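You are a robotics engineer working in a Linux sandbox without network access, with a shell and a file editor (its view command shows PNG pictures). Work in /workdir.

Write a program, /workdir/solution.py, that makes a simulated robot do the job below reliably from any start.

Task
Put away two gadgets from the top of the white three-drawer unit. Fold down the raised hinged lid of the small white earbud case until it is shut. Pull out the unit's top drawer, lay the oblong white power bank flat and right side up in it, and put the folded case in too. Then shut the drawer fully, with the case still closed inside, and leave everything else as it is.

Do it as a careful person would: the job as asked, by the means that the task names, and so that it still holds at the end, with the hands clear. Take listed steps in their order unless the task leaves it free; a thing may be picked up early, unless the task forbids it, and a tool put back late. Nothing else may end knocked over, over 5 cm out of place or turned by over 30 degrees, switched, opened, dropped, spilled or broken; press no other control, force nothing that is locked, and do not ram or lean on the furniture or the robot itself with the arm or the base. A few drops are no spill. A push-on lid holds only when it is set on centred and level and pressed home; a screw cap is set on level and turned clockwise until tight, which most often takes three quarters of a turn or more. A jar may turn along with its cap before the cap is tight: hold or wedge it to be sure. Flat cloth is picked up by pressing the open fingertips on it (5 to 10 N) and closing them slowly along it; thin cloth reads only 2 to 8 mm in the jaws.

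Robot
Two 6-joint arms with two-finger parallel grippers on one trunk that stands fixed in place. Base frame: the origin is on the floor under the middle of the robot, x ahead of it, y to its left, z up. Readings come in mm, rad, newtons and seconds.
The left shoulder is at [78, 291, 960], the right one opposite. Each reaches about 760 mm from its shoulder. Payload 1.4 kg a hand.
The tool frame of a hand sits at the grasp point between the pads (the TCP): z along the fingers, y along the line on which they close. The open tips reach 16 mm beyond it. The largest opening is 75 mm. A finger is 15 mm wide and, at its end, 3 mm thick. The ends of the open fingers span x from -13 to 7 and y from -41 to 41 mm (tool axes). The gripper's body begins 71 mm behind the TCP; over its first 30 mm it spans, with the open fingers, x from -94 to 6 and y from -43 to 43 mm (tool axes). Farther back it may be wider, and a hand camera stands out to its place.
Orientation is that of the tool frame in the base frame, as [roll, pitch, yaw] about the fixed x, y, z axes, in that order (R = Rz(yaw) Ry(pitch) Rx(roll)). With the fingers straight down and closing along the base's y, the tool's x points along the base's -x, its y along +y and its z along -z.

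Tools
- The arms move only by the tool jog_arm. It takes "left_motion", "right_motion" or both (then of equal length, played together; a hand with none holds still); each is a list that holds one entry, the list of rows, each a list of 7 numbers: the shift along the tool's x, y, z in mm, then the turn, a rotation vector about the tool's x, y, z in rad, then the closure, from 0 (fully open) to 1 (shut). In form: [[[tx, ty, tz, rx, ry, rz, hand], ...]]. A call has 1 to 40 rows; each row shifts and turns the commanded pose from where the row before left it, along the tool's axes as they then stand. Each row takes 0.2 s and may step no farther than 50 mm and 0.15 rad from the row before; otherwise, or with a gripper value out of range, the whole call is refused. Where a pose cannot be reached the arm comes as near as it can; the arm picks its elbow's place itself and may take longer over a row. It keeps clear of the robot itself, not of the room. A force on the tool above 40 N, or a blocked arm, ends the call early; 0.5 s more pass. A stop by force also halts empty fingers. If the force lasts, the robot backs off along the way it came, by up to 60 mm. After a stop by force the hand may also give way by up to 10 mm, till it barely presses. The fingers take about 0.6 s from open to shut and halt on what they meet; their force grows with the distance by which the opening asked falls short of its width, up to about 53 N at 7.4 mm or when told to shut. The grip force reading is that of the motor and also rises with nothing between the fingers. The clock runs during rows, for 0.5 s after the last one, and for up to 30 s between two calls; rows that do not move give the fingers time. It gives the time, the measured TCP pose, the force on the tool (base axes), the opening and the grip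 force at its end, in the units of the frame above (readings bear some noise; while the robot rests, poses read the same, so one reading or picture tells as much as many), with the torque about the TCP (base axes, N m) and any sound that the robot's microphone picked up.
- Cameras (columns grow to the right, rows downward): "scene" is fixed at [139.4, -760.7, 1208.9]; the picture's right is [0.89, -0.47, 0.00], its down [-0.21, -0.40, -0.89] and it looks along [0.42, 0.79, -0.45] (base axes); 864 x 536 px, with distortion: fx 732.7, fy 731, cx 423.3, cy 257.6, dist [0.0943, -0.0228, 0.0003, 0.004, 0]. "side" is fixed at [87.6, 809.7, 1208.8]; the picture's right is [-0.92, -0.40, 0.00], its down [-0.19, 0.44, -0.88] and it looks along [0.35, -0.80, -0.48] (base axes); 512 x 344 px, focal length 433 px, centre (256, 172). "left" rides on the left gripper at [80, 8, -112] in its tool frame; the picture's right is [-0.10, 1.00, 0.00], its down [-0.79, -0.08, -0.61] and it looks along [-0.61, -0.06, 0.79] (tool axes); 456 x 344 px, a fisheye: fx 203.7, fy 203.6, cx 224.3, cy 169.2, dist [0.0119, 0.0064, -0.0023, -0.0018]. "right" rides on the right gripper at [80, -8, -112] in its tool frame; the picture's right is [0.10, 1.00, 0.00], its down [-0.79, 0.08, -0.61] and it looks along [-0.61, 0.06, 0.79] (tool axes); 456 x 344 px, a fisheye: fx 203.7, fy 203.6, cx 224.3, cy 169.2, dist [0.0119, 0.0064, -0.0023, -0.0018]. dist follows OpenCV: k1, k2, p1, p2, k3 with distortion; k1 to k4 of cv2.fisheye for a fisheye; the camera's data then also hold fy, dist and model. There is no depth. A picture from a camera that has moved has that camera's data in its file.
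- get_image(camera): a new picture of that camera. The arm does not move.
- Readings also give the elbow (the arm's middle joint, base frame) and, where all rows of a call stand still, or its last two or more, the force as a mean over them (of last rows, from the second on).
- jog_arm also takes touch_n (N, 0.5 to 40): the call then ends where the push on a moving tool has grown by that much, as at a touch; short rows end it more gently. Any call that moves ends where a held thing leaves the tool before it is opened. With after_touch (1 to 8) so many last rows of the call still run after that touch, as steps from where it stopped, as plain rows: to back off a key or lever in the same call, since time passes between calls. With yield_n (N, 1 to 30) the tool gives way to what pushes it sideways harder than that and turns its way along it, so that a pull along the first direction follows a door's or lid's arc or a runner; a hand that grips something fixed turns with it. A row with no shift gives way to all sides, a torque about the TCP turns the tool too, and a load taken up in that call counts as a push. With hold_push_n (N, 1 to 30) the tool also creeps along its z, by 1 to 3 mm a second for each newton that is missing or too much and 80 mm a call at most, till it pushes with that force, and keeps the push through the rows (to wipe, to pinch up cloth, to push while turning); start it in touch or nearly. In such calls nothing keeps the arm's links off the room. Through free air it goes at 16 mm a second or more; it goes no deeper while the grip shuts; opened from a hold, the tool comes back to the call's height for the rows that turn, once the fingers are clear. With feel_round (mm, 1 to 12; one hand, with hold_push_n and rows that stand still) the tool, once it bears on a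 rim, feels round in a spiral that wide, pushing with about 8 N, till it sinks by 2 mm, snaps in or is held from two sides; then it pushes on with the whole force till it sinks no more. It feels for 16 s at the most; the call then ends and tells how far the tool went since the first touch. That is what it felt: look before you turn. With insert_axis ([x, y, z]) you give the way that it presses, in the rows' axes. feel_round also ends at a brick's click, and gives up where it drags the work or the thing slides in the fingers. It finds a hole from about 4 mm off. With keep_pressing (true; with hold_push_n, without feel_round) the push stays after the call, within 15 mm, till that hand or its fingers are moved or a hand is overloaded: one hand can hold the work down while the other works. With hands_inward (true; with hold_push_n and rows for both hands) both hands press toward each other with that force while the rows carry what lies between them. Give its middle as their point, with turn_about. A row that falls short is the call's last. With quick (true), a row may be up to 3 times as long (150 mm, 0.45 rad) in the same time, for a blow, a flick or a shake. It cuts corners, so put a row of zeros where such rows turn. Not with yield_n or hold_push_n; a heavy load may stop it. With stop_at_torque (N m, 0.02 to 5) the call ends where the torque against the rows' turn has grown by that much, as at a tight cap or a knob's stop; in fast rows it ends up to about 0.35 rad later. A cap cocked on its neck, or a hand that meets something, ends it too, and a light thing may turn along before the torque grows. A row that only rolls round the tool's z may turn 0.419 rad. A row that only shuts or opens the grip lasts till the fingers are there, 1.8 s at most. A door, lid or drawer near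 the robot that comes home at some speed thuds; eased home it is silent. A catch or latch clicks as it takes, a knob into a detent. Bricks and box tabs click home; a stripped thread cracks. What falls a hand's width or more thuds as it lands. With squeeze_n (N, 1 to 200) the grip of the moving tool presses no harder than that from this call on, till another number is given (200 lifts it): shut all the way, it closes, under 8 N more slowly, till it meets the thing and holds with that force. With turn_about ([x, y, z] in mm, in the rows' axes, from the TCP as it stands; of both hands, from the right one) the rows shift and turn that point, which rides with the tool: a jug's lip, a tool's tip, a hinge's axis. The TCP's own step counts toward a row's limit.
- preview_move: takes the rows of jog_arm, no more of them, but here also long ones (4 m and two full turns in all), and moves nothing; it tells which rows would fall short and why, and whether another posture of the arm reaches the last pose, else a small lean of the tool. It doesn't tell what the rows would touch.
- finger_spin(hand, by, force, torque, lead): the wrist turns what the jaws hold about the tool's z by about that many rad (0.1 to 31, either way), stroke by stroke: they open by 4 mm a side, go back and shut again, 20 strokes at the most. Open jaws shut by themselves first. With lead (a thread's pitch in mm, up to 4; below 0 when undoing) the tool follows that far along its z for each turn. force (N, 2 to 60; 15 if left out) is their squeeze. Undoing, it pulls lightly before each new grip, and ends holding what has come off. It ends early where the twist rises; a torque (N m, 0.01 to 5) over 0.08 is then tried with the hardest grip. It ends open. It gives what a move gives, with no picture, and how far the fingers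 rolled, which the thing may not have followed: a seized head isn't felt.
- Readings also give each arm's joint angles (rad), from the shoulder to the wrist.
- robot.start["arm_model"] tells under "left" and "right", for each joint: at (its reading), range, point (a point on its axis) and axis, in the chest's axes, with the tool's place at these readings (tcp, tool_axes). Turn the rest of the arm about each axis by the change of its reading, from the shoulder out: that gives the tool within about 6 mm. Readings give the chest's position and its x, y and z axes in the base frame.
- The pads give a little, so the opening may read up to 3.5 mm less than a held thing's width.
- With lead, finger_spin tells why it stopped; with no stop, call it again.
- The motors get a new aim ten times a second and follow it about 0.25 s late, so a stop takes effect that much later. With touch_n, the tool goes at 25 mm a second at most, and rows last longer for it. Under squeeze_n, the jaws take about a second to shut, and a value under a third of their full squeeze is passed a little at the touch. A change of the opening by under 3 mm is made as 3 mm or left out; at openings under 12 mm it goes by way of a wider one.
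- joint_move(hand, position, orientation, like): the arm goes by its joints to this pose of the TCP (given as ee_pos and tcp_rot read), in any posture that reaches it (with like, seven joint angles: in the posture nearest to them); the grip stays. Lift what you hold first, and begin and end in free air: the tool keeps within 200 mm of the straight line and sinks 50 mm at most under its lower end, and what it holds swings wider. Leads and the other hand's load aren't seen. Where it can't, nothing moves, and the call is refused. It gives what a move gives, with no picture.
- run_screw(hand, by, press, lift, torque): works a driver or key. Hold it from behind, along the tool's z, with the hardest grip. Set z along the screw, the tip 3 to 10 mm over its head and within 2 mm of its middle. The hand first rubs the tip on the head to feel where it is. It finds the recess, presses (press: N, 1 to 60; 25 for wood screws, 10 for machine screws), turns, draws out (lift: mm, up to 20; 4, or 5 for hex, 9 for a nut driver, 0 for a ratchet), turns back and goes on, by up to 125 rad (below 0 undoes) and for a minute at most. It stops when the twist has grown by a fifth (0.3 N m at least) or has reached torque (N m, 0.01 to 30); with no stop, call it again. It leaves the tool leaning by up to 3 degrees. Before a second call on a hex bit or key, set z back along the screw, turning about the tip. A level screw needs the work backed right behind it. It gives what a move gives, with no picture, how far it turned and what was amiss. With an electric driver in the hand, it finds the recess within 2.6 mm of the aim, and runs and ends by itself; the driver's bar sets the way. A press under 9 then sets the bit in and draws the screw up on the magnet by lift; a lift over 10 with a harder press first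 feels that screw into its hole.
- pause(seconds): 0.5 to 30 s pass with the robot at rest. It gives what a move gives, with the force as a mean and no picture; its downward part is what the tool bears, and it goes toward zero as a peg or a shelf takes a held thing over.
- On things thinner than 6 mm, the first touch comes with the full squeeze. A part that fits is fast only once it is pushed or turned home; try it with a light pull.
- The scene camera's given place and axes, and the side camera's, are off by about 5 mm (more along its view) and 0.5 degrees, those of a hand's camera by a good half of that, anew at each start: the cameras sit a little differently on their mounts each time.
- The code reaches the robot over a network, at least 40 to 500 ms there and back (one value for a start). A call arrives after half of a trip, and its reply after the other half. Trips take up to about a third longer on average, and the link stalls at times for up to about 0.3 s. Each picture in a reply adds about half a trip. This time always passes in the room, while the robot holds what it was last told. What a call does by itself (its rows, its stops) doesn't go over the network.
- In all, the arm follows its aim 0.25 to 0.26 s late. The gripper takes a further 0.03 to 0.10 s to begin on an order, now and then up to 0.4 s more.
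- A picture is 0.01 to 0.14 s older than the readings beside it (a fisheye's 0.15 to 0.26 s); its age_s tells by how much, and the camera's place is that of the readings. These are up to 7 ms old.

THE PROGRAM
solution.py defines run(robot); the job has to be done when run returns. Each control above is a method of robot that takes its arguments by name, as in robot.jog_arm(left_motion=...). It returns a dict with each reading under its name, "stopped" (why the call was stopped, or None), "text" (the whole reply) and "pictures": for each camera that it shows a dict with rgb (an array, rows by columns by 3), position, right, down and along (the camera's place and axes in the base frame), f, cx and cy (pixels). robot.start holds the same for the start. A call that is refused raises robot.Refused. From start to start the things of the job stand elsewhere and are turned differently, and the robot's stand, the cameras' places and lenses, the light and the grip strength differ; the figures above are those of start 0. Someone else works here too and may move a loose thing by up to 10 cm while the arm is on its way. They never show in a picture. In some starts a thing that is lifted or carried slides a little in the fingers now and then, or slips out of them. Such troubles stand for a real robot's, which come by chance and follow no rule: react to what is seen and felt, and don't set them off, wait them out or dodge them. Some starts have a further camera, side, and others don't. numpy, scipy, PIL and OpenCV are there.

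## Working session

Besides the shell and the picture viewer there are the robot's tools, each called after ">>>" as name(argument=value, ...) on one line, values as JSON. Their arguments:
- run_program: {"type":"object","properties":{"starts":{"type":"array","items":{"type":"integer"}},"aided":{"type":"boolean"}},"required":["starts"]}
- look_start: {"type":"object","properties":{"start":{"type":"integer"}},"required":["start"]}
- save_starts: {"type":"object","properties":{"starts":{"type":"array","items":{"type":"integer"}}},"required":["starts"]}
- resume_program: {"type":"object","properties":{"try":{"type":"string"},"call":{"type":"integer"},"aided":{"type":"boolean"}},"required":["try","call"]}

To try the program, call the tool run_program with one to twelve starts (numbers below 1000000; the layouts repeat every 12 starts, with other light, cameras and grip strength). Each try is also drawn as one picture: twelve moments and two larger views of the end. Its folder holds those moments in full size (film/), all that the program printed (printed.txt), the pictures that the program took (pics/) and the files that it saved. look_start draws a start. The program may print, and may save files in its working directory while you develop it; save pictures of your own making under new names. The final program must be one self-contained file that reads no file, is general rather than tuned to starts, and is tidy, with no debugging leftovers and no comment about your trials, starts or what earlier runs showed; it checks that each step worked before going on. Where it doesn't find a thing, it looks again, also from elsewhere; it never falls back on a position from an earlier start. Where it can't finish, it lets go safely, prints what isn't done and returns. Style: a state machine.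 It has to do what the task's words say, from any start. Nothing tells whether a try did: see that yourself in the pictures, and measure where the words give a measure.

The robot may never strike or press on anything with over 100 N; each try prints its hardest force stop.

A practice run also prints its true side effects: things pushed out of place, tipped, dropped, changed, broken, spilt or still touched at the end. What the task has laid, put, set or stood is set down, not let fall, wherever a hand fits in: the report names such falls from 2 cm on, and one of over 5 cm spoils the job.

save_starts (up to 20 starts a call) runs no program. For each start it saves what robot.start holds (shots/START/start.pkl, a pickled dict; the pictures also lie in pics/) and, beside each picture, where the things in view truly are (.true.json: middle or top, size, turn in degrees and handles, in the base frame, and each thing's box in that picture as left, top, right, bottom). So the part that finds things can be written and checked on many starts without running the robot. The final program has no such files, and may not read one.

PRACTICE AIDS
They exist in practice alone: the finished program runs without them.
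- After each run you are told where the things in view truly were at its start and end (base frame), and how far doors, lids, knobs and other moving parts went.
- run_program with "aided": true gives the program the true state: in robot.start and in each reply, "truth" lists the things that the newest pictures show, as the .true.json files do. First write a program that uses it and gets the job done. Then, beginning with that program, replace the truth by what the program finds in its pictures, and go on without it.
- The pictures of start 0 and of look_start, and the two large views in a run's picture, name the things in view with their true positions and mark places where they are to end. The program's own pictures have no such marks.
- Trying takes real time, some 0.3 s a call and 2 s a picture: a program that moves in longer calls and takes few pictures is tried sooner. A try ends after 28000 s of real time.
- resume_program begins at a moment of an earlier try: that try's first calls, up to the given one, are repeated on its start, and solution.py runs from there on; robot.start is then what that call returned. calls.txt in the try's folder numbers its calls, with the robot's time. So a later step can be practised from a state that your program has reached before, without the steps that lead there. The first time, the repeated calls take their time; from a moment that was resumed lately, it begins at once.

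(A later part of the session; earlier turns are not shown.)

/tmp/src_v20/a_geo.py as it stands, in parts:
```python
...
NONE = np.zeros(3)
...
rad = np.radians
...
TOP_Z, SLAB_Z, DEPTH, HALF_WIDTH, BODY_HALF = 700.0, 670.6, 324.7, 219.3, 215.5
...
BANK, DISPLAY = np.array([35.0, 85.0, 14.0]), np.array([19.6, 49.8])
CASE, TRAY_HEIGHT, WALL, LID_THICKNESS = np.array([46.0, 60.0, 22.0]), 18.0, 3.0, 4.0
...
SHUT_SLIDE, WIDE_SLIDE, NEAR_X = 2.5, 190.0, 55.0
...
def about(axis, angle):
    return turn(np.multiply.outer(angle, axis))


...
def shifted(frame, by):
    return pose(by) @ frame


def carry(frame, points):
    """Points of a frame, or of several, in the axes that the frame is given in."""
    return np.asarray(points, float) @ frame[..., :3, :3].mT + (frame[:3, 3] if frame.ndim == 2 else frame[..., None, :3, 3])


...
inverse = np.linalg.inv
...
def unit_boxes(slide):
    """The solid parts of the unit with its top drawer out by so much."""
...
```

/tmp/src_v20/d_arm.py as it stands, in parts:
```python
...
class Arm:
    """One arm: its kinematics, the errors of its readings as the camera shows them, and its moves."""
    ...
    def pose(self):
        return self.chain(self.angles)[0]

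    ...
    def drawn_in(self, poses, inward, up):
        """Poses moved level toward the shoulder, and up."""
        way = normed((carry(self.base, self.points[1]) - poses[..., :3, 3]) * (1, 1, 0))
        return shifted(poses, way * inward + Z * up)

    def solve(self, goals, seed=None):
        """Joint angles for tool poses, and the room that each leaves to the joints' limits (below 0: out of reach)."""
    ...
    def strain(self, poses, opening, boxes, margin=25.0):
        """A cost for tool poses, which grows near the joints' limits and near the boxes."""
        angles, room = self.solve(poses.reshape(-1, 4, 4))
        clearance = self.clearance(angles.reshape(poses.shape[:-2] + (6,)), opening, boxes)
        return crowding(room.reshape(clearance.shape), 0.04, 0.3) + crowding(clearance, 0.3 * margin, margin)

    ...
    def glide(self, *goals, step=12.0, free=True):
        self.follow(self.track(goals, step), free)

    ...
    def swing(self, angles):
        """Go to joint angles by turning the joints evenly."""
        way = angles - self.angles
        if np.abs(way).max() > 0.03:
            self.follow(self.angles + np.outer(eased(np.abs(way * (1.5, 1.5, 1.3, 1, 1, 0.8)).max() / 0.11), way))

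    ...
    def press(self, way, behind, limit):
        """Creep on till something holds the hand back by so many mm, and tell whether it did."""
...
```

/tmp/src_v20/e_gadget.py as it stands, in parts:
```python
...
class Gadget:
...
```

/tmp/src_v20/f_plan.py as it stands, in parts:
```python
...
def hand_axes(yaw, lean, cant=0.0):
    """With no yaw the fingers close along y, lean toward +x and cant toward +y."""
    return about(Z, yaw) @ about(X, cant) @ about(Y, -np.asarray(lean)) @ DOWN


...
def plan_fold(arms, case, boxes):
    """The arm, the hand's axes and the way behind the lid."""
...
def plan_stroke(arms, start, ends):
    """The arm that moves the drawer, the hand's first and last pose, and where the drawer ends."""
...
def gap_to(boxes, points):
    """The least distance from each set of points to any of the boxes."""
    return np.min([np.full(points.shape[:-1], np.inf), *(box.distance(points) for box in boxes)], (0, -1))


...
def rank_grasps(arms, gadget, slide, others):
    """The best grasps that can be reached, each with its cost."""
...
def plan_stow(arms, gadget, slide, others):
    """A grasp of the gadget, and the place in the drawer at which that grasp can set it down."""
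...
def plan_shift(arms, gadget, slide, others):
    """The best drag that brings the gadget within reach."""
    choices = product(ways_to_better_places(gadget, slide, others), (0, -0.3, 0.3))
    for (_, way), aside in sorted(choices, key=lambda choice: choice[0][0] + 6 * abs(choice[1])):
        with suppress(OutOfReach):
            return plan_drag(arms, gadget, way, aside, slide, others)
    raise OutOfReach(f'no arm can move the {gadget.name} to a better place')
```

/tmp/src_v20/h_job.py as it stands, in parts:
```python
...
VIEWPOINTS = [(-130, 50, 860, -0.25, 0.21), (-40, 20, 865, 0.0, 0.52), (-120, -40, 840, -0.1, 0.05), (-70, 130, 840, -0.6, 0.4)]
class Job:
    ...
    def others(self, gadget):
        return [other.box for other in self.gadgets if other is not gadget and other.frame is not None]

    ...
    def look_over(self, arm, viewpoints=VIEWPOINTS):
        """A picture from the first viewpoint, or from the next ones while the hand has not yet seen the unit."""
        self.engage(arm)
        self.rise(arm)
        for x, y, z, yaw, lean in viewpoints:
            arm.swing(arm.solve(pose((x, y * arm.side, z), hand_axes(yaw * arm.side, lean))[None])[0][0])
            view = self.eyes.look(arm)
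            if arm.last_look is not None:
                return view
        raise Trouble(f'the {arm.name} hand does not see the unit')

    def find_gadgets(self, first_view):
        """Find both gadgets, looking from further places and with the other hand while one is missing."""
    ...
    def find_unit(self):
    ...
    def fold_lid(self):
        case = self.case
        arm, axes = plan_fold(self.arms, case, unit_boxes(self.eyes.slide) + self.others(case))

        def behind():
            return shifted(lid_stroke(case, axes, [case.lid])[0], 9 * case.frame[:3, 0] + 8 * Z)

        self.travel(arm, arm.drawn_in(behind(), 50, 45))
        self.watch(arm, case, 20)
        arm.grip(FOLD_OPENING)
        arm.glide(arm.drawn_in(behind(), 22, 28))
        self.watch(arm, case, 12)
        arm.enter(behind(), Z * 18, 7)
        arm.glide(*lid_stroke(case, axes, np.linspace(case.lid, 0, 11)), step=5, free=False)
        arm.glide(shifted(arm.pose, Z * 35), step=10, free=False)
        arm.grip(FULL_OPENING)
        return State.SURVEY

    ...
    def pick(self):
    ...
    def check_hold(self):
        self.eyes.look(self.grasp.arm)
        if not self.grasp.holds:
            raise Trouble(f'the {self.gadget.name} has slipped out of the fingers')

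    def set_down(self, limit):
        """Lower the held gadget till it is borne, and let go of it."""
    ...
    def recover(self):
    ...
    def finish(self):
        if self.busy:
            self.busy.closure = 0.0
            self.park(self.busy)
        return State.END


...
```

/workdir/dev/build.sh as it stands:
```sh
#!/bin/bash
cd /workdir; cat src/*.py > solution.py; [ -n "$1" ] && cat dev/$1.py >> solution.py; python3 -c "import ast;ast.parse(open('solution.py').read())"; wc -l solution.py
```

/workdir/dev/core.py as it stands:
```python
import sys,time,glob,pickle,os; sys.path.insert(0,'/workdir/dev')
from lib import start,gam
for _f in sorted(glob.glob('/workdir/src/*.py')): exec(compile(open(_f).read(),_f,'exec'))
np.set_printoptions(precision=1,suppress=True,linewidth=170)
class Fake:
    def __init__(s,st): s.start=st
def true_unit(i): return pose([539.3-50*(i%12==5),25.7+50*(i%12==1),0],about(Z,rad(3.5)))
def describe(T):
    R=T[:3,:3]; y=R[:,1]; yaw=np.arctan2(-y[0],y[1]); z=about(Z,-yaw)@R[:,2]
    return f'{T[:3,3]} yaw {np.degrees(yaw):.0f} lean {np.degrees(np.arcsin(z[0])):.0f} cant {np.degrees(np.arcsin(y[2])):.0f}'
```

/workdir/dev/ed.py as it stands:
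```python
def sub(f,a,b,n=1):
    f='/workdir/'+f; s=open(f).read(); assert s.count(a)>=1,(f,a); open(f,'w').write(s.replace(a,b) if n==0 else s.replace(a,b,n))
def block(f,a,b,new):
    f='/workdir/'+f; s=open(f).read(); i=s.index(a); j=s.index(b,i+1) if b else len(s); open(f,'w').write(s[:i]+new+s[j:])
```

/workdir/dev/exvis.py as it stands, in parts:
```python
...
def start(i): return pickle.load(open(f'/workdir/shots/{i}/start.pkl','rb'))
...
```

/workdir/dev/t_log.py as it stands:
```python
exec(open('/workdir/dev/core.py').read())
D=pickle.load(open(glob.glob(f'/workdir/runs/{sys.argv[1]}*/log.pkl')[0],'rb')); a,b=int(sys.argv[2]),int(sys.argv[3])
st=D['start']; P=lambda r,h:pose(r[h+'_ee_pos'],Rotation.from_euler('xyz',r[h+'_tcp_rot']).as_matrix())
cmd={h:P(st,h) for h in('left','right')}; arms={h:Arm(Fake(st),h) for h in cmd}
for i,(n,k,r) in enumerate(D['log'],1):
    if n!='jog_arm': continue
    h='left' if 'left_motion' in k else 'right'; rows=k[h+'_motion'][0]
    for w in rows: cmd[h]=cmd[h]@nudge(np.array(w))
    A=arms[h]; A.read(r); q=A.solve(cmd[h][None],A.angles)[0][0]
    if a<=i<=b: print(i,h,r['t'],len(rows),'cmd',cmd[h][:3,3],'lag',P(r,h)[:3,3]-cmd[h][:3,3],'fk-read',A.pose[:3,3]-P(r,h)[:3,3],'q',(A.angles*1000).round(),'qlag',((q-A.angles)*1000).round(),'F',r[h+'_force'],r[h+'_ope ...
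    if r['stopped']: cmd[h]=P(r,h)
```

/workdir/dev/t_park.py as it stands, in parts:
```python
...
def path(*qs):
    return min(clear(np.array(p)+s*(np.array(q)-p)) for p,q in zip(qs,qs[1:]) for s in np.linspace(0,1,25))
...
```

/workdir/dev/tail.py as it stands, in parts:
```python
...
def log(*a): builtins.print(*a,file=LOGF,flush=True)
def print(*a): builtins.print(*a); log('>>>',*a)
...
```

```bash
cd /workdir; tail -22 runs/021_start38/log.txt; python3 dev/t_log.py 021_start38 136 152 | cut -c1-220; python3 dev/t_log.py 021_start44 15 18 | cut -c1-220; python3 dev/t_log.py 021_start43 15 18 | cut -c1-220
```

```text
   held [ 43.2 -70.9 735.5] -2 op 59.5 true [ 43.7 -69.7 734. ] -2 1 0.0
 look#111 right share 0.66 n 46 d [0.7 1.9 0.2] [0.3 0.2 0.2] slide 203.9 true 205.1
   held [-89.9  39.8 741.5] 74 op 59.5 true [-88.   37.5 740. ] 74 1 -0.0
 look#114 right share 0.00 n 6 d [0. 0. 0.] [0. 0. 0.] slide 203.9 true 205.1
   held [-91.2  38.1 487.7] 75 op 59.5 true [-90.1  35.6 486. ] 74 0 0.0
  pressed True #117 t=226.8 [-86.4  44.4 468.3] F [-5.2, -3.8, 5.5] op 59.5 q3 0.81
SURVEY #122 t=235.7
 look#126 right share 0.79 n 107 d [1.9 1.6 1.1] [-0.4 -0.7  0. ] slide 204.3 true 205.1
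   seen bank 52/0 [-88.  -89.9 464.1] 14 0 true [-87.8 -89.7 464. ] 14 0 
   seen case 60/1 [-83.7  39.9 464.5] 75 0 true [-83.8  40.3 464. ] 76 0 0.0
SHUT_DRAWER #128 t=241.7
  plan left [-239.9   10.   584.6] yaw -90 lean -5 cant 20 -> [-35.6  10.  584.6] yaw -90 lean 0 cant 25 0
 look#135 left share 0.77 n 90 d [ 3.3 10.6  4.4] [ 0.1  0.3 -0.5] slide 205.6 true 205.1
 look#139 left share 0.93 n 68 d [-0.6  0.7  0. ] [-0.   0.2  0.1] slide 205.8 true 205.1
  entered #140 t=270.3 miss [ 0.5 -1.4  0.3] F [-1.9, 1.8, 3.0] op 23.8 q3 1.61
  gripped #141 t=272.1 [-236.3   13.6  570.9] F [-2.0, 2.5, 4.4] op 9.6 q3 1.61
   !! 146 283.4 thud None
  pressed True #149 t=287.5 [-26.5  14.5 567.7] F [-11.5, 3.0, 8.3] op 9.1 q3 0.78
 look#155 left share 0.73 n 138 d [-0.9 -0.8 -0.1] [ 0.4 -0.5  0.1] slide -0.2 true -0.0
SURVEY #155 t=295.4
 look#159 left share 0.85 n 206 d [ 1.7 -2.  -0.6] [-0.3  0.1  0.1] slide -0.7 true -0.0
FINISH #159 t=304.0
136 left 265.0 2 cmd [278.3  27.9 656. ] lag [ 0.2 -1.7  2. ] fk-read [-0.6  0.2 -0.6] q [1098. 1023. 1796.  309. 1890. -422.] qlag [-1.  5. -1. -1.  3. -1.] F [0.1, 0.2, 1.3] 23.8  []
137 left 266.9 7 cmd [291.5  24.8 605.7] lag [-1.3 -1.2  3.5] fk-read [ 0.2 -0.1  0.1] q [1072. 1196. 1679.  246. 1888. -447.] qlag [-4. 11. -3. -9. -2. -9.] F [-2.0, 2.3, 2.8] 23.8  []
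140 left 270.3 8 cmd [302.1  28.5 574.9] lag [-0.3 -2.1  3.8] fk-read [-0.4  0.3 -0.2] q [1044. 1300. 1614.  190. 1887. -485.] qlag [-6. 12. -9.  2. -5. -4.] F [-1.9, 1.8, 3.0] 23.8  []
141 left 272.1 2 cmd [302.1  28.5 574.9] lag [ 0.4 -2.2  4.1] fk-read [-0.2  0.   0.1] q [1044. 1300. 1611.  192. 1892. -478.] qlag [ -6.  12.  -6.  -0. -10. -11.] F [-2.0, 2.5, 4.4] 9.6  []
142 left 277.9 26 cmd [505.1  41.4 571.4] lag [-9.7 -4.8  3.4] fk-read [0.1 0.8 0.1] q [ 686. 1548.  969.  379. 1815. -860.] qlag [-14.  16. -11. -30.   5. -45.] F [-8.0, 2.2, 5.7] 9.1  []
143 left 279.2 4 cmd [508.6  41.7 571.4] lag [-8.9 -4.5  3.4] fk-read [-0.2  0.5 -0.4] q [ 681. 1562.  939.  393. 1815. -867.] qlag [-14.  13.  -7. -30.   4. -43.] F [-11.8, 7.4, 9.0] 9.1  []
144 left 280.6 4 cmd [512.   42.  571.4] lag [-8.8 -4.6  3.6] fk-read [-0.2 -0.2  0. ] q [ 677. 1571.  915.  405. 1813. -873.] qlag [-15.  15.  -8. -29.   5. -41.] F [-6.7, 3.4, 4.4] 9.1  []
145 left 282.0 4 cmd [515.3  42.4 571.5] lag [-8.7 -5.   3.6] fk-read [ 0.2  0.2 -0.1] q [ 672. 1583.  888.  417. 1813. -876.] qlag [-14.  14.  -7. -28.   3. -43.] F [-6.6, 2.6, 4.6] 9.1  []
146 left 283.4 4 cmd [518.6  42.9 571.6] lag [-9.  -5.3  3.3] fk-read [ 0.6 -0.1  0.7] q [ 668. 1593.  862.  431. 1812. -880.] qlag [-15.  15.  -6. -28.   3. -44.] F [-9.0, 2.7, 6.1] 9.1  []
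147 left 284.8 4 cmd [521.9  43.5 571.7] lag [-12.2  -5.8   3.2] fk-read [ 0.5 -0.   0.3] q [ 665. 1606.  829.  464. 1803. -881.] qlag [-17.  13.   1. -48.  10. -48.] F [-10.7, 4.3, 7.6] 9.1  []
148 left 286.1 4 cmd [525.1  44.1 571.9] lag [-15.3  -6.4   3.1] fk-read [ 0.4  0.5 -0.1] q [ 663. 1614.  810.  483. 1799. -881.] qlag [-20.  15.  -6. -53.  13. -53.] F [-10.5, 3.2, 8.9] 9.1  []
149 left 287.5 4 cmd [528.2  44.8 572.1] lag [-18.3  -7.    2.9] fk-read [-0.4  0.9 -0.7] q [ 661. 1625.  784.  510. 1792. -881.] qlag [-23.  15.  -5. -67.  19. -57.] F [-11.5, 3.0, 8.3] 9.1  []
150 left 288.4 2 cmd [510.9  38.3 575.3] lag [-2.  -1.4  0.5] fk-read [-0.2  0.7 -0.4] q [ 663. 1627.  773.  524. 1791. -874.] qlag [ -3.  -2.   7. -13.   2.  -8.] F [0.0, 0.5, 0.5] 9.1  []
151 left 289.6 2 cmd [510.9  38.3 575.3] lag [-0.7 -2.   1.5] fk-read [0.6 0.6 0.1] q [ 661. 1630.  759.  532. 1789. -874.] qlag [ -1.  -5.  21. -21.   4.  -8.] F [-3.3, 1.5, 2.4] 24.2  []
152 left 292.0 9 cmd [493.1  30.9 638.6] lag [-3.4  3.8 -8.9] fk-read [-0.2  0.2 -0.2] q [ 689. 1379. 1072.  483. 1791. -843.] qlag [  4. -25.  16. -14.   9.   3.] F [5.2, -3.9, -4.7] 24.2  []
15 right 44.4 9 cmd [632.4 -37.4 772.6] lag [ 1.7 -0.8  8.4] fk-read [ 0.1 -0.3 -0.2] q [ 499. 1185.  927.  311. 1941.  379.] qlag [  4.   9.  16. -23.   4.   7.] F [-6.6, -5.5, 2.4] 18.2  []
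16 right 49.5 20 cmd [568.7 -37.8 734.7] lag [ 3.2 -0.3  8.4] fk-read [0.3 0.1 0.4] q [ 559. 1033. 1408.  -12. 1981.  433.] qlag [ 4. 17. -1. -3.  4.  3.] F [-0.4, -0.7, 2.3] 18.2  []
17 right 51.7 6 cmd [573.6 -35.  786.9] lag [ -3.2  -3.7 -12.3] fk-read [0.3 0.  0.2] q [ 560.  960. 1403.   77. 1984.  438.] qlag [  4. -20.  -3.   1.   5.   1.] F [2.6, 0.7, -2.4] 18.2  []
18 right 53.6 2 cmd [573.6 -35.  786.9] lag [ -3.1  -3.6 -12.1] fk-read [ 0.2 -0.1 -0. ] q [ 560.  960. 1403.   77. 1984.  438.] qlag [  4. -20.  -3.   1.   5.   1.] F [0.7, -0.3, -2.9] 74.6  []
15 right 39.0 11 cmd [635.6 -44.2 767.8] lag [1.  1.9 8.3] fk-read [-0.2 -0.4 -0.2] q [ 471. 1169.  981.  250. 1845.  309.] qlag [ -3.  12.   7. -14.  -4.   0.] F [-2.7, -1.7, 1.4] 18.5  []
16 right 43.5 18 cmd [575.  -40.1 728.6] lag [ 3.9  2.6 11.9] fk-read [ 0.1 -0.   0.5] q [ 532. 1044. 1398.  -37. 1888.  363.] qlag [  1.  21.   8. -14.   4.   2.] F [-0.8, -1.3, 2.2] 18.5  []
17 right 45.7 6 cmd [576.  -37.5 779.3] lag [ -2.3  -1.9 -10.6] fk-read [-0.1 -0.2 -0.1] q [ 534.  967. 1414.   42. 1890.  368.] qlag [  2. -18.  -5.   9.   4.   2.] F [4.1, 1.0, -3.3] 18.5  []
18 right 47.4 2 cmd [576.  -37.5 779.3] lag [ -3.   -2.4 -10. ] fk-read [-0.3 -0.2 -0.1] q [ 534.  965. 1412.   52. 1890.  368.] qlag [  2. -16.  -3.  -1.   4.   2.] F [1.0, 0.7, -2.8] 75.0  []
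```

```bash
cd /workdir; grep -E "^[A-Z]|bank|look#" runs/021_start36/log.txt | head -60; echo; for d in runs/017* runs/02*; do echo $d $(grep -E "(seen|UNSEEN) bank" $d/log.txt | awk '{printf "%s%s ", ($1=="seen"?"":"!"), $3}'); done
```

```text
FIND_UNIT #0 t=0
SURVEY #2 t=8.6
 look#5 right share 0.84 n 497 d [  4.  -16.3  -6.4] [0.5 5.  1.1] slide 11.8 true 12.0
   UNSEEN bank 6/5 [ 63.9  50.  699.8] -3 0 true [ 64.1  50.3 700. ] -4 0 
 look#10 right share 0.94 n 125 d [-2.4  0.4 -0.8] [ 0.   0.1 -0.4] slide 12.0 true 12.0
   seen bank 21/10 [ 64.8  50.3 699.2] -3 0 true [ 64.1  50.3 700. ] -4 0 
FOLD_LID #12 t=17.8
 look#15 right share 0.73 n 49 d [-0.2  2.6 -0.2] [-0.4  0.3 -0. ] slide 12.0 true 12.0
 look#19 right share 0.67 n 69 d [0.4 0.2 1.3] [ 0.1 -0.2 -0. ] slide 12.0 true 12.0
SURVEY #23 t=54.5
 look#27 right share 0.88 n 230 d [ 2.  -1.1 -1.5] [ 0.3 -0.1  0.4] slide 12.0 true 12.0
   UNSEEN bank 6/0 [ 64.5  50.5 699.5] -3 0 true [ 64.1  50.3 700. ] -4 0 
   UNSEEN bank 5/0 [ 64.   50.3 699.7] -3 0 true [ 64.1  50.3 700. ] -4 0 
 look#32 right share 0.92 n 130 d [-1.4 -0.2  0.8] [ 0.   0.1 -0.1] slide 11.9 true 12.0
   seen bank 21/0 [ 64.6  50.3 699.5] -3 0 true [ 64.1  50.3 700. ] -4 0 
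OPEN_DRAWER #34 t=65.4
 look#40 left share 0.88 n 236 d [-2.2 -7.6  4. ] [ 2.2 -3.  -1.6] slide 12.3 true 12.0
 look#44 left share 0.77 n 139 d [-0.1  6.8 -0.9] [ 0.2  0.1 -0. ] slide 11.9 true 12.0
 look#48 left share 0.79 n 135 d [-0.3 -0.9 -0.3] [-0.1 -0.1  0. ] slide 12.0 true 12.0
 look#60 left share 0.94 n 69 d [ 0.7  1.6 -1.3] [-0.1  0.3 -0.2] slide 216.0 true 213.2
SURVEY #60 t=128.8
 look#64 left share 0.85 n 96 d [-2.5 -2.2  2.2] [ 0.2 -0.4  0.4] slide 213.2 true 213.2
   seen bank 39/0 [ 64.   50.1 699.6] -3 0 true [ 64.1  50.3 700. ] -4 0 
PICK #66 t=137.5
 look#69 left share 0.78 n 81 d [ 0.6 -0.9  1.8] [-0.3  0.1 -0.2] slide 213.2 true 213.2
   seen bank 25/0 [ 63.9  49.1 699.7] -3 0 true [ 64.1  50.3 700. ] -4 0 
 look#73 left share 0.75 n 68 d [ 0.1  0.5 -0.4] [-0.2  0.1 -0.1] slide 213.1 true 213.2
   seen bank 18/0 [ 63.4  44.6 699.8] -3 0 true [ 64.1  50.3 700. ] -4 0 
LAY #75 t=160.0
 look#78 left share 0.68 n 69 d [-0.2  0.2 -0.3] [ 0.   0.  -0.1] slide 213.0 true 213.2
 look#81 left share 0.55 n 58 d [ 2.7  0.9 -3.1] [0.1 0.4 0.1] slide 213.1 true 213.2
 look#84 left share 0.00 n 3 d [-0.1 -0.1  0. ] [ 0.1 -0.   0. ] slide 213.1 true 213.2
SURVEY #92 t=190.5
 look#95 left share 0.86 n 106 d [ 0.1 -4.5  2.1] [ 0.4 -0.7  0.2] slide 212.7 true 213.2
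   seen bank 64/0 [-103.3  -94.5  463.4] 13 0 true [-103.   -93.8  464. ] 14 0 
PICK #97 t=195.6
 look#103 right share 0.80 n 71 d [-0.5  1.2  0.4] [-0.2  0.  -0.2] slide 212.7 true 213.2
 look#107 right share 0.76 n 77 d [ 0.3 -0.4  0.8] [-0.   0.1 -0. ] slide 212.7 true 213.2
LAY #109 t=227.2
 look#112 right share 0.78 n 78 d [-0.2 -1.3 -1.6] [0.3 0.1 0.1] slide 212.7 true 213.2
 look#115 right share 0.60 n 45 d [-0.4 -1.4 -1. ] [0.  0.2 0.5] slide 212.7 true 213.2
 look#118 right share 0.00 n 1 d [-0.7 -0.6 -1. ] [-0.1  0.1  0. ] slide 212.7 true 213.2
SURVEY #126 t=258.9
 look#129 right share 0.80 n 110 d [0.1 3.1 0.1] [-0.5 -0.4 -0.5] slide 211.8 true 213.2
   seen bank 64/0 [-103.3  -93.9  463.5] 14 0 true [-103.   -93.8  464. ] 14 0 
SHUT_DRAWER #131 t=263.9
 look#138 left share 0.89 n 80 d [ 5.   0.3 -1.6] [-0.3  0.3 -0.2] slide 213.0 true 213.2
 look#142 left share 0.97 n 60 d [ 0.2 -0.   0.9] [-0.1 -0.  -0. ] slide 213.3 true 213.2
 look#159 left share 0.69 n 144 d [-2.2  1.2  0.6] [ 0.1 -0.2  0.1] slide 0.5 true -0.0
SURVEY #159 t=322.2
 look#163 left share 0.89 n 232 d [ 1.1 -2.4  1.4] [ 0.1 -0.2  0.1] slide 0.4 true -0.0
FINISH #163 t=331.4

runs/017_start23 !6/0 16/11 !6/0 !6/0 18/0 36/0 24/0 21/0 57/0 58/1
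runs/017_start24 34/3 30/0 50/0 25/0 !0/0 !0/0 37/0 12/0 44/0 23/0 19/0 58/0 25/0
runs/017_start25 45/5 41/1 40/0 24/0 !0/0 !0/0 45/7 7/0 50/0 21/0 22/0 44/0 46/0 46/0
runs/017_start26 44/1 43/0 45/0 23/0 17/0 44/0 49/0
runs/017_start27 29/9 32/0 32/0 23/0 17/0 60/0 62/0
runs/017_start28 31/0 29/0 32/0 20/0 18/0 48/0 28/0
runs/017_start29 27/6 25/0 54/0 55/0 26/0 26/0 53/2 58/1
runs/017_start30 31/0 29/0 42/0 25/0 20/0 !0/0 35/4 34/0 29/0 31/0
runs/017_start31 44/0 45/0 44/0 23/0 !0/0 !0/0 43/4 8/0 53/0 24/0 12/1 !0/0 51/4 26/0 13/0 46/0 45/0
runs/017_start32 36/0 35/0 38/0 23/0 17/0 46/1 48/0
runs/017_start33 30/9 32/0 28/0 24/0 19/0 46/0 48/0
runs/017_start34 !6/0 21/3 !6/0 !6/0 21/0 39/0 24/0 20/0 55/0 56/0
runs/020_start29 25/0 21/0 53/0 54/0 54/0 26/3 26/0 56/1 58/0
runs/021_start35 37/0 38/2 34/0 21/0 18/0 58/0 22/0
runs/021_start36 !6/5 21/10 !6/0 !5/0 21/0 39/0 25/0 18/0 64/0 64/0
runs/021_start38 45/0 40/0 46/0 23/0 20/0 43/0 52/0
runs/021_start39 14/6 17/0 44/0 23/0 19/0 44/0 51/0
runs/021_start40 21/4 39/0 42/0 25/0 20/1 61/1 39/1
runs/021_start41 42/0 46/0 47/0 44/0 26/0 26/0 64/2 60/0
runs/021_start42 30/0 33/0 30/1 24/0 21/2 66/5 65/9 60/4
runs/021_start43 34/0 40/0 47/0 25/0 15/0 60/0 39/0
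runs/021_start44 32/3 27/5 16/0 25/0 21/0 43/1 44/0
runs/021_start45 26/0 27/0 28/0 24/0 17/0 48/0 43/0
runs/021_start46 15/0 19/0 17/0 24/0 !0/0 !0/0 35/4 11/0 40/0 26/0 17/0 48/1 50/0
runs/021_start49 29/0 17/0 33/0 23/0 26/1 42/0 45/2
```

```bash
cd /workdir; python3 - <<'E'
import sys; sys.path.insert(0,'dev')
from ed import *
sub('src/h_job.py',"""np.linspace(case.lid, 0, 11)), step=5, free=False)
""","""np.linspace(case.lid, 0, 11)), step=5, free=False)
        arm.press(-Z, 4, 14)
""")
E
cat dev/core.py; echo ----; cat dev/t_plan2.py; echo ----; cat dev/t_cover3.py; nproc
```

```text
import sys,time,glob,pickle,os; sys.path.insert(0,'/workdir/dev')
from lib import start,gam
for _f in sorted(glob.glob('/workdir/src/*.py')): exec(compile(open(_f).read(),_f,'exec'))
np.set_printoptions(precision=1,suppress=True,linewidth=170)
class Fake:
    def __init__(s,st): s.start=st
def true_unit(i): return pose([539.3-50*(i%12==5),25.7+50*(i%12==1),0],about(Z,rad(3.5)))
def describe(T):
    R=T[:3,:3]; y=R[:,1]; yaw=np.arctan2(-y[0],y[1]); z=about(Z,-yaw)@R[:,2]
    return f'{T[:3,3]} yaw {np.degrees(yaw):.0f} lean {np.degrees(np.arcsin(z[0])):.0f} cant {np.degrees(np.arcsin(y[2])):.0f}'
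----
exec(open('/workdir/dev/core.py').read())
i,e=((0,201),(1,205),(5,225),(1,200))[int(sys.argv[1])]
r=Fake(start(i)); arms=[Arm(r,n) for n in('left','right')]; U=true_unit(i); U0=true_unit(0)
for a in arms: a.base=inverse(U)
at=lambda x,y,w=-4:pose((x,y,700),about(Z,rad(w)))
bank=Gadget("bank",BANK,(0,),at(64,50)); case=Gadget("case",CASE,(0,),at(45,-69),0)
def stow(g,o):
    t=time.time(); s=f'{g.name} {g.frame[:2,3]}'
    try: k,F=plan_stow(arms,g,e,o)
    except OutOfReach:
        try:
            w=way_to_front(arms,g,e,o); a,T=plan_drag(arms,g,w,unit_boxes(e)+o); q,room=a.solve((g.frame@T)[None])
            print(s,'DRAG',a.name,describe(g.frame@T),'tip',carry(T,FINGERTIP),'way',w[:2],room.round(2)*100,a.clearance(q,18,unit_boxes(e)),round(time.time()-t,1))
        except OutOfReach as x: print(s,'FAIL',x)
        return
    q,room=k.arm.solve(np.array([shifted(F,Z*h)@k.hold for h in range(0,290,10)]))
    print(s,k.arm.name,describe(g.frame@k.approach)[-24:],'r',k.arm.solve((g.frame@k.approach)[None])[1][0].round(2),'->',F[:2,3],describe(F@k.hold)[-24:-7],'r',room[0].round(2),'c',k.arm.clearance(q,k.opening,unit_boxes(e)).min().round(),round(time.time()-t,1))
    return replace(g,frame=F)
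B=stow(bank,[case.box])
for x,y in ((140,-30),(145,-60)): stow(replace(case,frame=at(x,y)),[B.box])
for x,y in ((119,68),(137,110),(164,50),(150,0),(120,-20),(100,-30),(134,36),(118,26)): stow(replace(bank,frame=at(x,y,-8)),[case.box])
----
import sys; sys.path.insert(0,'dev')
from core import *
from multiprocessing import Pool
N=int(sys.argv[1]); SL=210
def one(a):
    name,k=a; rng=np.random.default_rng(k); i=[0,2,3,4,1,5][k%6]
    st=start(i); arms=[Arm(Fake(st),n) for n in ('left','right')]
    for arm in arms: arm.base=inverse(true_unit(i))
    B=Gadget('bank',BANK,(0,),pose((64,50,700),about(Z,-.07))); C=Gadget('case',CASE,(0,),pose((45,-69,700),about(Z,-.07)))
    g0=B if name=='bank' else C; others=[C.box] if name=='bank' else [replace(B,frame=pose((-107,-96,FLOOR_Z),about(Z,.26))).box]
    head=Box((115,-200,700),(260,-30,870))
    while 1:
        r,p=rng.uniform(50,100),rng.uniform(0,6.28)
        g=replace(g0,frame=shifted(g0.frame@pose(NONE,about(Z,rng.normal(0,.1))),r*np.array([np.cos(p),np.sin(p),0])))
        c=carry(g.frame,g.corners)
        if c[:,0].min()>-5 and np.abs(c[:,1]).max()<215 and gap_to(others+[head],c)>3: break
    t=time.process_time()
    try:
        gr,pl=plan_stow(arms,g,SL,others); r='G'; d=f'{gr.arm.name} '+describe(g.frame@gr.approach)
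        q=gr.arm.solve((g.frame@gr.approach)[None])[0][0]; cl=min(gr.arm.clearance(q,gr.opening,[head]),gap_to([head],fingertips(g.frame@gr.approach,gr.opening)))
    except OutOfReach:
        try:
            dr=plan_shift(arms,g,SL,others); r='D'; d=f'{dr.arm.name} '+describe(g.frame@dr.hook)+f' way {dr.way} end {dr.end[:2,3]} {np.degrees(np.arctan2(dr.end[1,0],dr.end[0,0])):.0f}'
            q=dr.arm.solve((g.frame@dr.hook)[None])[0][0]; cl=min(dr.arm.clearance(q,18,[head]),gap_to([head],fingertips(g.frame@dr.hook,18)))
        except OutOfReach as e: r,d,cl='-',str(e),0
    return r,cl,f'{r} L{i} {g.frame[:2,3]} {np.degrees(g.yaw):.0f} {d} head {cl:.0f} {time.process_time()-t:.0f}s'
if __name__=='__main__':
    for name in ('bank','case'):
        with Pool(2) as p: R=p.map(one,[(name,k) for k in range(N)],1)
        for r,cl,s in R:
            if r!='G' or cl<10: print(' ',s)
        print(name,Counter(r for r,c,s in R),flush=True)
2
```

```bash
cd /workdir; cat > dev/t_layout.py <<'E'
import sys; sys.path.insert(0,'dev')
from core import *
from multiprocessing import Pool
def one(a):
    dx,dy,dw,cy,cw,bw=a
    st=start(0); arms=[Arm(Fake(st),n) for n in ('left','right')]
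    U=pose([539.3+dx,25.7+dy,0],about(Z,rad(3.5+dw)))
    for arm in arms: arm.base=inverse(U)
    B=Gadget('bank',BANK,(0,),pose((64,50,700),about(Z,rad(-4+bw)))); C=Gadget('case',CASE,(0,),pose((47,-69+cy,700),about(Z,rad(-4+cw))),rad(100))
    s=f'{a}'
    rooms=[arm.solve(pose((x,y*arm.side,z),hand_axes(yaw*arm.side,lean))[None])[1][0] for arm in arms for x,y,z,yaw,lean in VIEWPOINTS]
    s+=' vp'+''.join('+' if r>0 else '-' for r in rooms)
    try:
        try: arm,ax=plan_fold(arms,C,unit_boxes(12)+[B.box]); s+=f' fold {arm.name[0]} '+describe(pose(NONE,ax))[11:-7]
        except OutOfReach: s+=' NOFOLD'
        C.lid=0; sl=12
        while sl<WIDE_SLIDE:
            arm,f,l,e=plan_stroke(arms,sl,np.arange(230,120 if sl<100 else WIDE_SLIDE,-10)); s+=f' open {arm.name[0]}{e:.0f}'; sl=e-8
        for g,o in ((B,C),(C,B)):
            try: gr,pl=plan_stow(arms,g,sl,[o.box])
            except OutOfReach:
                g.frame=plan_shift(arms,g,sl,[o.box]).end; s+=' drag'; gr,pl=plan_stow(arms,g,sl,[o.box])
            g.frame=pl; s+=f' {g.name} {gr.arm.name[0]}'
        while sl>0:
            arm,f,l,e=plan_stroke(arms,sl,[0,120] if sl>150 else [0]); s+=f' shut {arm.name[0]}{e:.0f}'; sl=e
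    except OutOfReach as e: s+=' FAIL '+str(e)
    return s
if __name__=='__main__':
    A=[(dx,dy,0,0,0,0) for dx in (-100,-50,0,25,50) for dy in (-100,-50,0,50,100)]
    A+=[(0,0,w,0,0,0) for w in (-20,-10,10,20)]+[(0,0,0,0,w,w) for w in (-150,-120,-90,-60,-45,-30,-15,15,30,45,60,90,120,150,180)]
    with Pool(2) as p:
        for s in p.imap(one,A): print(s,flush=True)
E
time python3 dev/t_layout.py
```

```text
(-100, -100, 0, 0, 0, 0) vp++-+++++ fold r yaw -4 lean 15 open l210 bank r case r shut l120 shut l0
(-100, -50, 0, 0, 0, 0) vp++++++++ fold r yaw -4 lean 20 open l210 bank l case r shut l120 shut l0
(-100, 0, 0, 0, 0, 0) vp++++++++ fold r yaw -4 lean 25 open l210 bank l case r shut l120 shut l0
(-100, 50, 0, 0, 0, 0) vp++++++++ fold l yaw -4 lean 30 open l210 bank l case l shut l120 shut l0
(-100, 100, 0, 0, 0, 0) vp++++++-+ fold l yaw -4 lean 20 open l210 bank l case r shut l120 shut l0
(-50, -100, 0, 0, 0, 0) vp++-+++++ fold r yaw -4 lean 25 open l160 open l230 bank r case r shut r120 shut r0
(-50, -50, 0, 0, 0, 0) vp++++++++ fold r yaw -4 lean 30 open l160 open l230 bank l case r shut l120 shut l0
(-50, 0, 0, 0, 0, 0) vp++++++++ fold r yaw -4 lean 35 open l170 open l230 bank l case r shut l120 shut l0
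(-50, 50, 0, 0, 0, 0) vp++++++-+ fold l yaw -4 lean 40 open l170 open l230 bank l case r shut l120 shut l0
(-50, 100, 0, 0, 0, 0) vp++++++-+ fold l yaw -4 lean 30 open l170 open l230 bank l case l shut l120 shut l0
(0, -100, 0, 0, 0, 0) vp++-+++++ fold r yaw -4 lean 35 open l210 bank r case r shut r0
(0, -50, 0, 0, 0, 0) vp++-+++++ fold r yaw -4 lean 40 open l210 bank l case r shut l0
(0, 0, 0, 0, 0, 0) vp++++++-+ fold r yaw -4 lean 45 open l210 bank l case r shut l0
(0, 50, 0, 0, 0, 0) vp++++++-+ fold l yaw -4 lean 50 open l220 bank l case r shut l0
(0, 100, 0, 0, 0, 0) vp+++++--+ fold l yaw -4 lean 45 open l220 bank l case l shut l0
(25, -100, 0, 0, 0, 0) vp+--+++++ fold r yaw -4 lean 40 open r230 bank r case r shut r0
(25, -50, 0, 0, 0, 0) vp++-+++-+ fold r yaw -4 lean 45 open l230 bank l case r shut r0
(25, 0, 0, 0, 0, 0) vp++-+++-+ fold r yaw -4 lean 55 open l230 bank l case r shut l0
(25, 50, 0, 0, 0, 0) vp+++++--+ fold l yaw -4 lean 55 open l230 bank l case l shut l0
(25, 100, 0, 0, 0, 0) vp++++---+ fold l yaw -4 lean 50 open l230 bank l case l shut l0
(50, -100, 0, 0, 0, 0) vp---+++++ fold r yaw -4 lean 50 open r230 drag bank l case r shut r0
(50, -50, 0, 0, 0, 0) vp+--+++-+ fold r yaw -4 lean 55 open l230 drag bank l case r shut r0
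(50, 0, 0, 0, 0, 0) vp++-+++-+ fold r yaw 11 lean 55 open l230 drag bank l case r shut l0
(50, 50, 0, 0, 0, 0) vp++-++--+ fold l yaw -19 lean 55 open l230 bank l case l shut l0
(50, 100, 0, 0, 0, 0) vp++++---+ fold l yaw -4 lean 55 open l230 bank l case l shut l0
(0, 0, -20, 0, 0, 0) vp++++++-+ fold r yaw -4 lean 40 open r230 bank r case l shut l0
(0, 0, -10, 0, 0, 0) vp++++++-+ fold r yaw -4 lean 45 open r220 bank l case r shut r0
(0, 0, 10, 0, 0, 0) vp++-+++-+ fold r yaw -4 lean 50 open l230 bank l case r shut l0
(0, 0, 20, 0, 0, 0) vp++-+++++ fold r yaw -4 lean 50 open r230 bank l case r shut r0
(0, 0, 0, 0, -150, -150) vp++++++-+ fold r yaw 26 lean 35 open l210 bank l case r shut l0
(0, 0, 0, 0, -120, -120) vp++++++-+ fold r yaw 56 lean 35 open l210 bank l case r shut l0
(0, 0, 0, 0, -90, -90) vp++++++-+ fold r yaw 71 lean 45 open l210 bank l case r shut l0
(0, 0, 0, 0, -60, -60) vp++++++-+ fold l yaw -49 lean 55 open l210 bank l case r shut l0
(0, 0, 0, 0, -45, -45) vp++++++-+ fold l yaw -49 lean 55 open l210 bank l case r shut l0
(0, 0, 0, 0, -30, -30) vp++++++-+ fold l yaw -34 lean 55 open l210 bank r case l shut l0
(0, 0, 0, 0, -15, -15) vp++++++-+ fold r yaw -19 lean 50 open l210 bank l case r shut l0
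(0, 0, 0, 0, 15, 15) vp++++++-+ fold r yaw 11 lean 45 open l210 bank l case r shut l0
(0, 0, 0, 0, 30, 30) vp++++++-+ fold r yaw 26 lean 45 open l210 bank l case r shut l0
(0, 0, 0, 0, 45, 45) vp++++++-+ fold r yaw 41 lean 45 open l210 bank l case r shut l0
(0, 0, 0, 0, 60, 60) vp++++++-+ fold r yaw 56 lean 50 open l210 bank l case r shut l0
(0, 0, 0, 0, 90, 90) vp++++++-+ fold r yaw 71 lean 50 open l210 bank l case r shut l0
(0, 0, 0, 0, 120, 120) vp++++++-+ fold l yaw -64 lean 45 open l210 bank l case r shut l0
(0, 0, 0, 0, 150, 150) vp++++++-+ fold l yaw -34 lean 45 open l210 bank r case l shut l0
(0, 0, 0, 0, 180, 180) vp++++++-+ fold r yaw -4 lean 35 open l210 bank l case r shut l0
real	2m39.270s
user	5m15.398s
sys	0m0.613s
```

```bash
cd /workdir; for d in runs/*; do [ -f $d/log.txt ] && grep -B1 -h "is not where it was" $d/log.txt | grep -E "seen|UNSEEN" | sed "s|^|$d |" | cut -c1-130; done; grep -l "slipped" runs/*/printed.txt
```

```text
runs/008_start17    UNSEEN bank 2/0 [ 81.4  80.1 699.9] -9 0 true [ 86.4 105.  700. ] -8 0 
runs/009_start13    UNSEEN bank 0/0 [ 51.5  25.  700.1] 87 0 true [136.8 108.9 700. ] -6 0 
runs/009_start15    UNSEEN bank 0/0 [ 91.9  67.7 699.7] -21 0 true [119.2  67.9 700. ] -12 0 
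runs/010_start13    UNSEEN case 0/0 [ 34.9 -82.3 700.3] 6 0 true [  64.  -164.1  700. ] -4 0 -0.0
runs/010_start15    UNSEEN bank 0/0 [ 48.6  19.  699.5] -90 0 true [134.3  35.9 700. ] -18 0 
runs/010_start20    UNSEEN bank 0/0 [ 91.   34.6 699.8] -21 0 true [117.7  25.9 700. ] -12 0 
runs/017_start24    UNSEEN bank 0/0 [ 74.3  24.5 700.3] 43 0 true [143.6 105.5 700. ] 2 0 
runs/017_start25    UNSEEN bank 0/0 [ 52.   42.5 700.2] -91 0 true [136.5  22.8 700. ] -4 0 
runs/017_start31    UNSEEN bank 0/0 [ 94.1  31.1 700.1] -30 0 true [125.5 -10.6 700. ] -6 0 
runs/021_start42    UNSEEN case 0/0 [ 37.1 -73.9 700. ] 6 0 true [ 49.7  -4.  700. ] -2 0 -0.0
runs/021_start46    UNSEEN bank 0/0 [ 49.3  17.5 699.9] -88 0 true [134.9  -3.2 700. ] 2 0 
runs/016_start20/printed.txt
```

View /workdir/runs/021_start46/film.png

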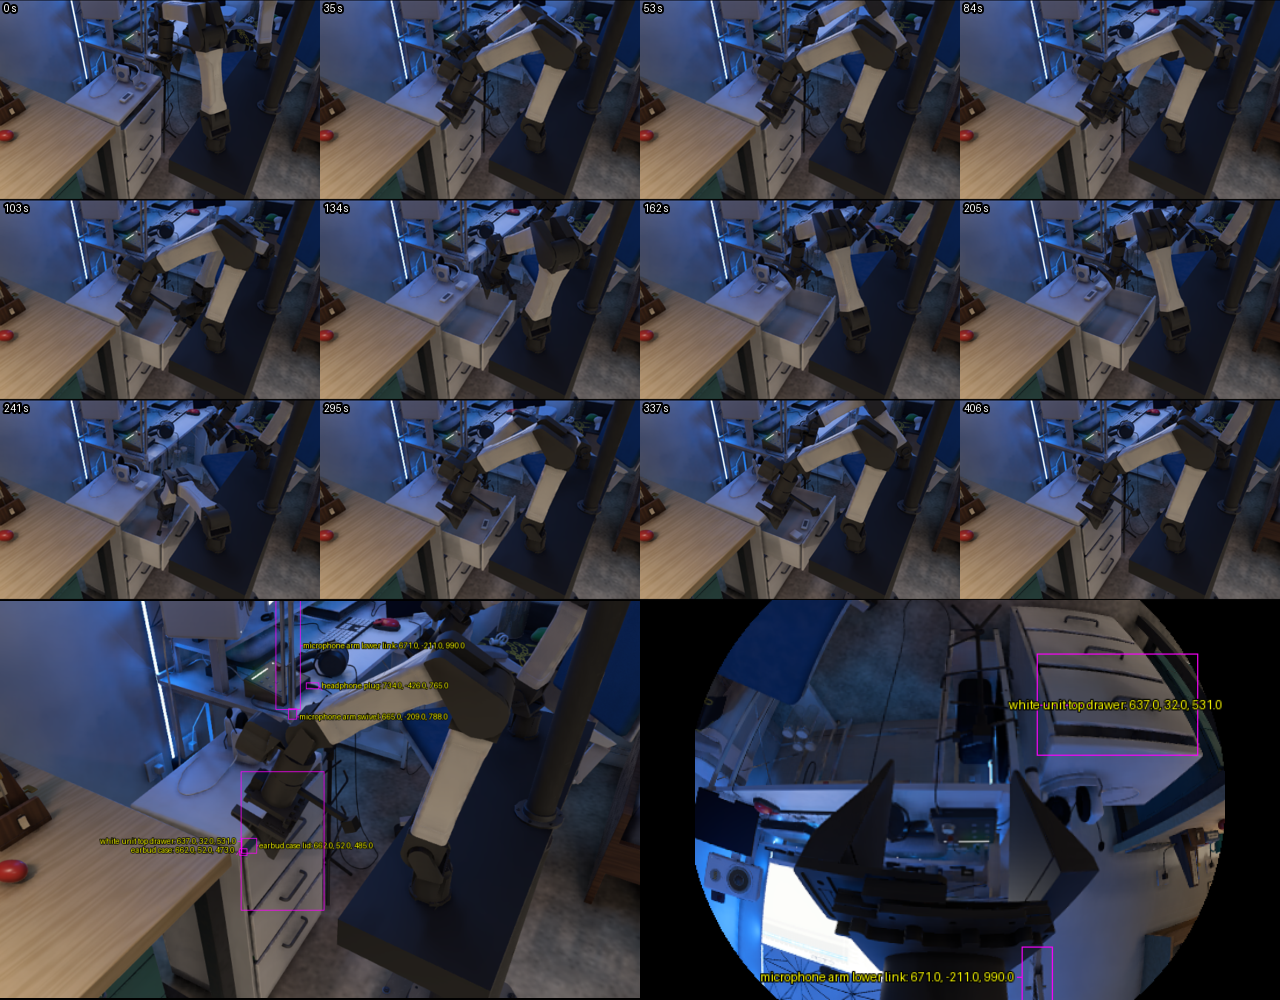

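```bash
cd /workdir; python3 - <<'E'
import sys; sys.path.insert(0,'dev')
from ed import *
sub('src/h_job.py',"""            arm.swing(arm.solve(pose((x, y * arm.side, z), hand_axes(yaw * arm.side, lean))[None])[0][0])
""","""            viewpoint = pose((x, y * arm.side, z), hand_axes(yaw * arm.side, lean))
            angles, room = arm.solve(arm.drawn_in(viewpoint, np.arange(0, 201, 20)[:, None], 0))
            arm.swing(angles[np.argmax(room > 0.04)])
""")
E
cat > dev/inj_scramble.py <<'E'

def inject(job):
    global plan_stow
    rng=np.random.default_rng(int(1000*sum(map(abs,job.robot.start['left_ee_pos']+job.robot.start['right_ee_pos']))))
    job.find_unit(); real=plan_stow
    for g,xr,yr,lim in ((job.case,(35,65),(-110,-40),85),(job.bank,(50,80),(50,120),80)):
        for attempt in range(3):
            try:
                job.find_gadgets(job.look_over(job.busy)); boxes=unit_boxes(job.eyes.slide)+job.others(g); G=rank_grasps(job.arms,g,job.eyes.slide,job.others(g))
                sign=rng.choice([-1,1]); x,y=rng.uniform(*xr),rng.uniform(*yr); found=None
                for w in np.arange(rng.uniform(30,lim),0,-5):
                    F=pose((x,y,TOP_Z),about(Z,g.yaw+sign*rad(w)))
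                    if gap_to(job.others(g),carry(F,g.corners))<25: continue
                    o=[(c+gr.arm.strain(np.array([F@gr.hold,shifted(F@gr.hold,Z*40)]),gr.opening,boxes).max(),gr) for c,gr in G]
                    c,gr=min(o,key=lambda t:t[0])
                    if np.isfinite(c): found=gr,F; break
                if not found: continue
                log('SCRAMBLE',g.name,x,y,sign*w)
                plan_stow=lambda *a:found
                job.gadget=g; job.pick(); arm=gr.arm; goal=F@gr.hold
                arm.glide(shifted(arm.pose,Z*20),step=8,free=False); arm.glide(shifted(goal,Z*20),step=12); job.check_hold()
                arm.glide(shifted(goal,Z*4),step=5,free=False); job.set_down(30); g.frame=F
                break
            except Trouble as t:
                log('scramble trouble',t); job.grasp=None; job.recover()
    plan_stow=real
    job.finish(); job.busy=None
    for g in job.gadgets: g.frame=None; g.misses=0
    log('SCRAMBLE DONE',len(job.robot.log))
E
cat dev/tail.py dev/inj_scramble.py > dev/tmp_tail.py; dev/build.sh tmp_tail; sed -i 's/^    rooms=.*$/    rooms=[arm.solve(arm.drawn_in(pose((x,y*arm.side,z),hand_axes(yaw*arm.side,lean)),np.arange(0,201,20)[:,None],0))[1].max() for arm in arms for x,y,z,yaw,lean in VIEWPOINTS]/' dev/t_layout.py; python3 - <<'E'
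import sys; sys.path.insert(0,'/workdir/dev')
from core import *
arms=[Arm(Fake(start(0)),n) for n in ('left','right')]
for dx,dy in ((0,0),(50,-100),(50,100),(-100,0)):
    for a in arms: a.base=inverse(pose([539.3+dx,25.7+dy,0],about(Z,rad(3.5))))
    print(dx,dy,[int(20*np.argmax(r>0.04)) if (r>0.04).any() else None for arm in arms for x,y,z,yaw,lean in VIEWPOINTS for r in [arm.solve(arm.drawn_in(pose((x,y*arm.side,z),hand_axes(yaw*arm.side,lean)),np.arange(0,201,20)[:,None],0))[1]]])
E
```

```text
1551 solution.py
0 0 [0, 0, 0, 0, 0, 0, 40, 0]
50 -100 [20, 40, 120, 0, 0, 0, 20, 0]
50 100 [0, 0, 0, 0, 40, 80, 140, 0]
-100 0 [0, 0, 0, 0, 0, 0, 0, 0]
```

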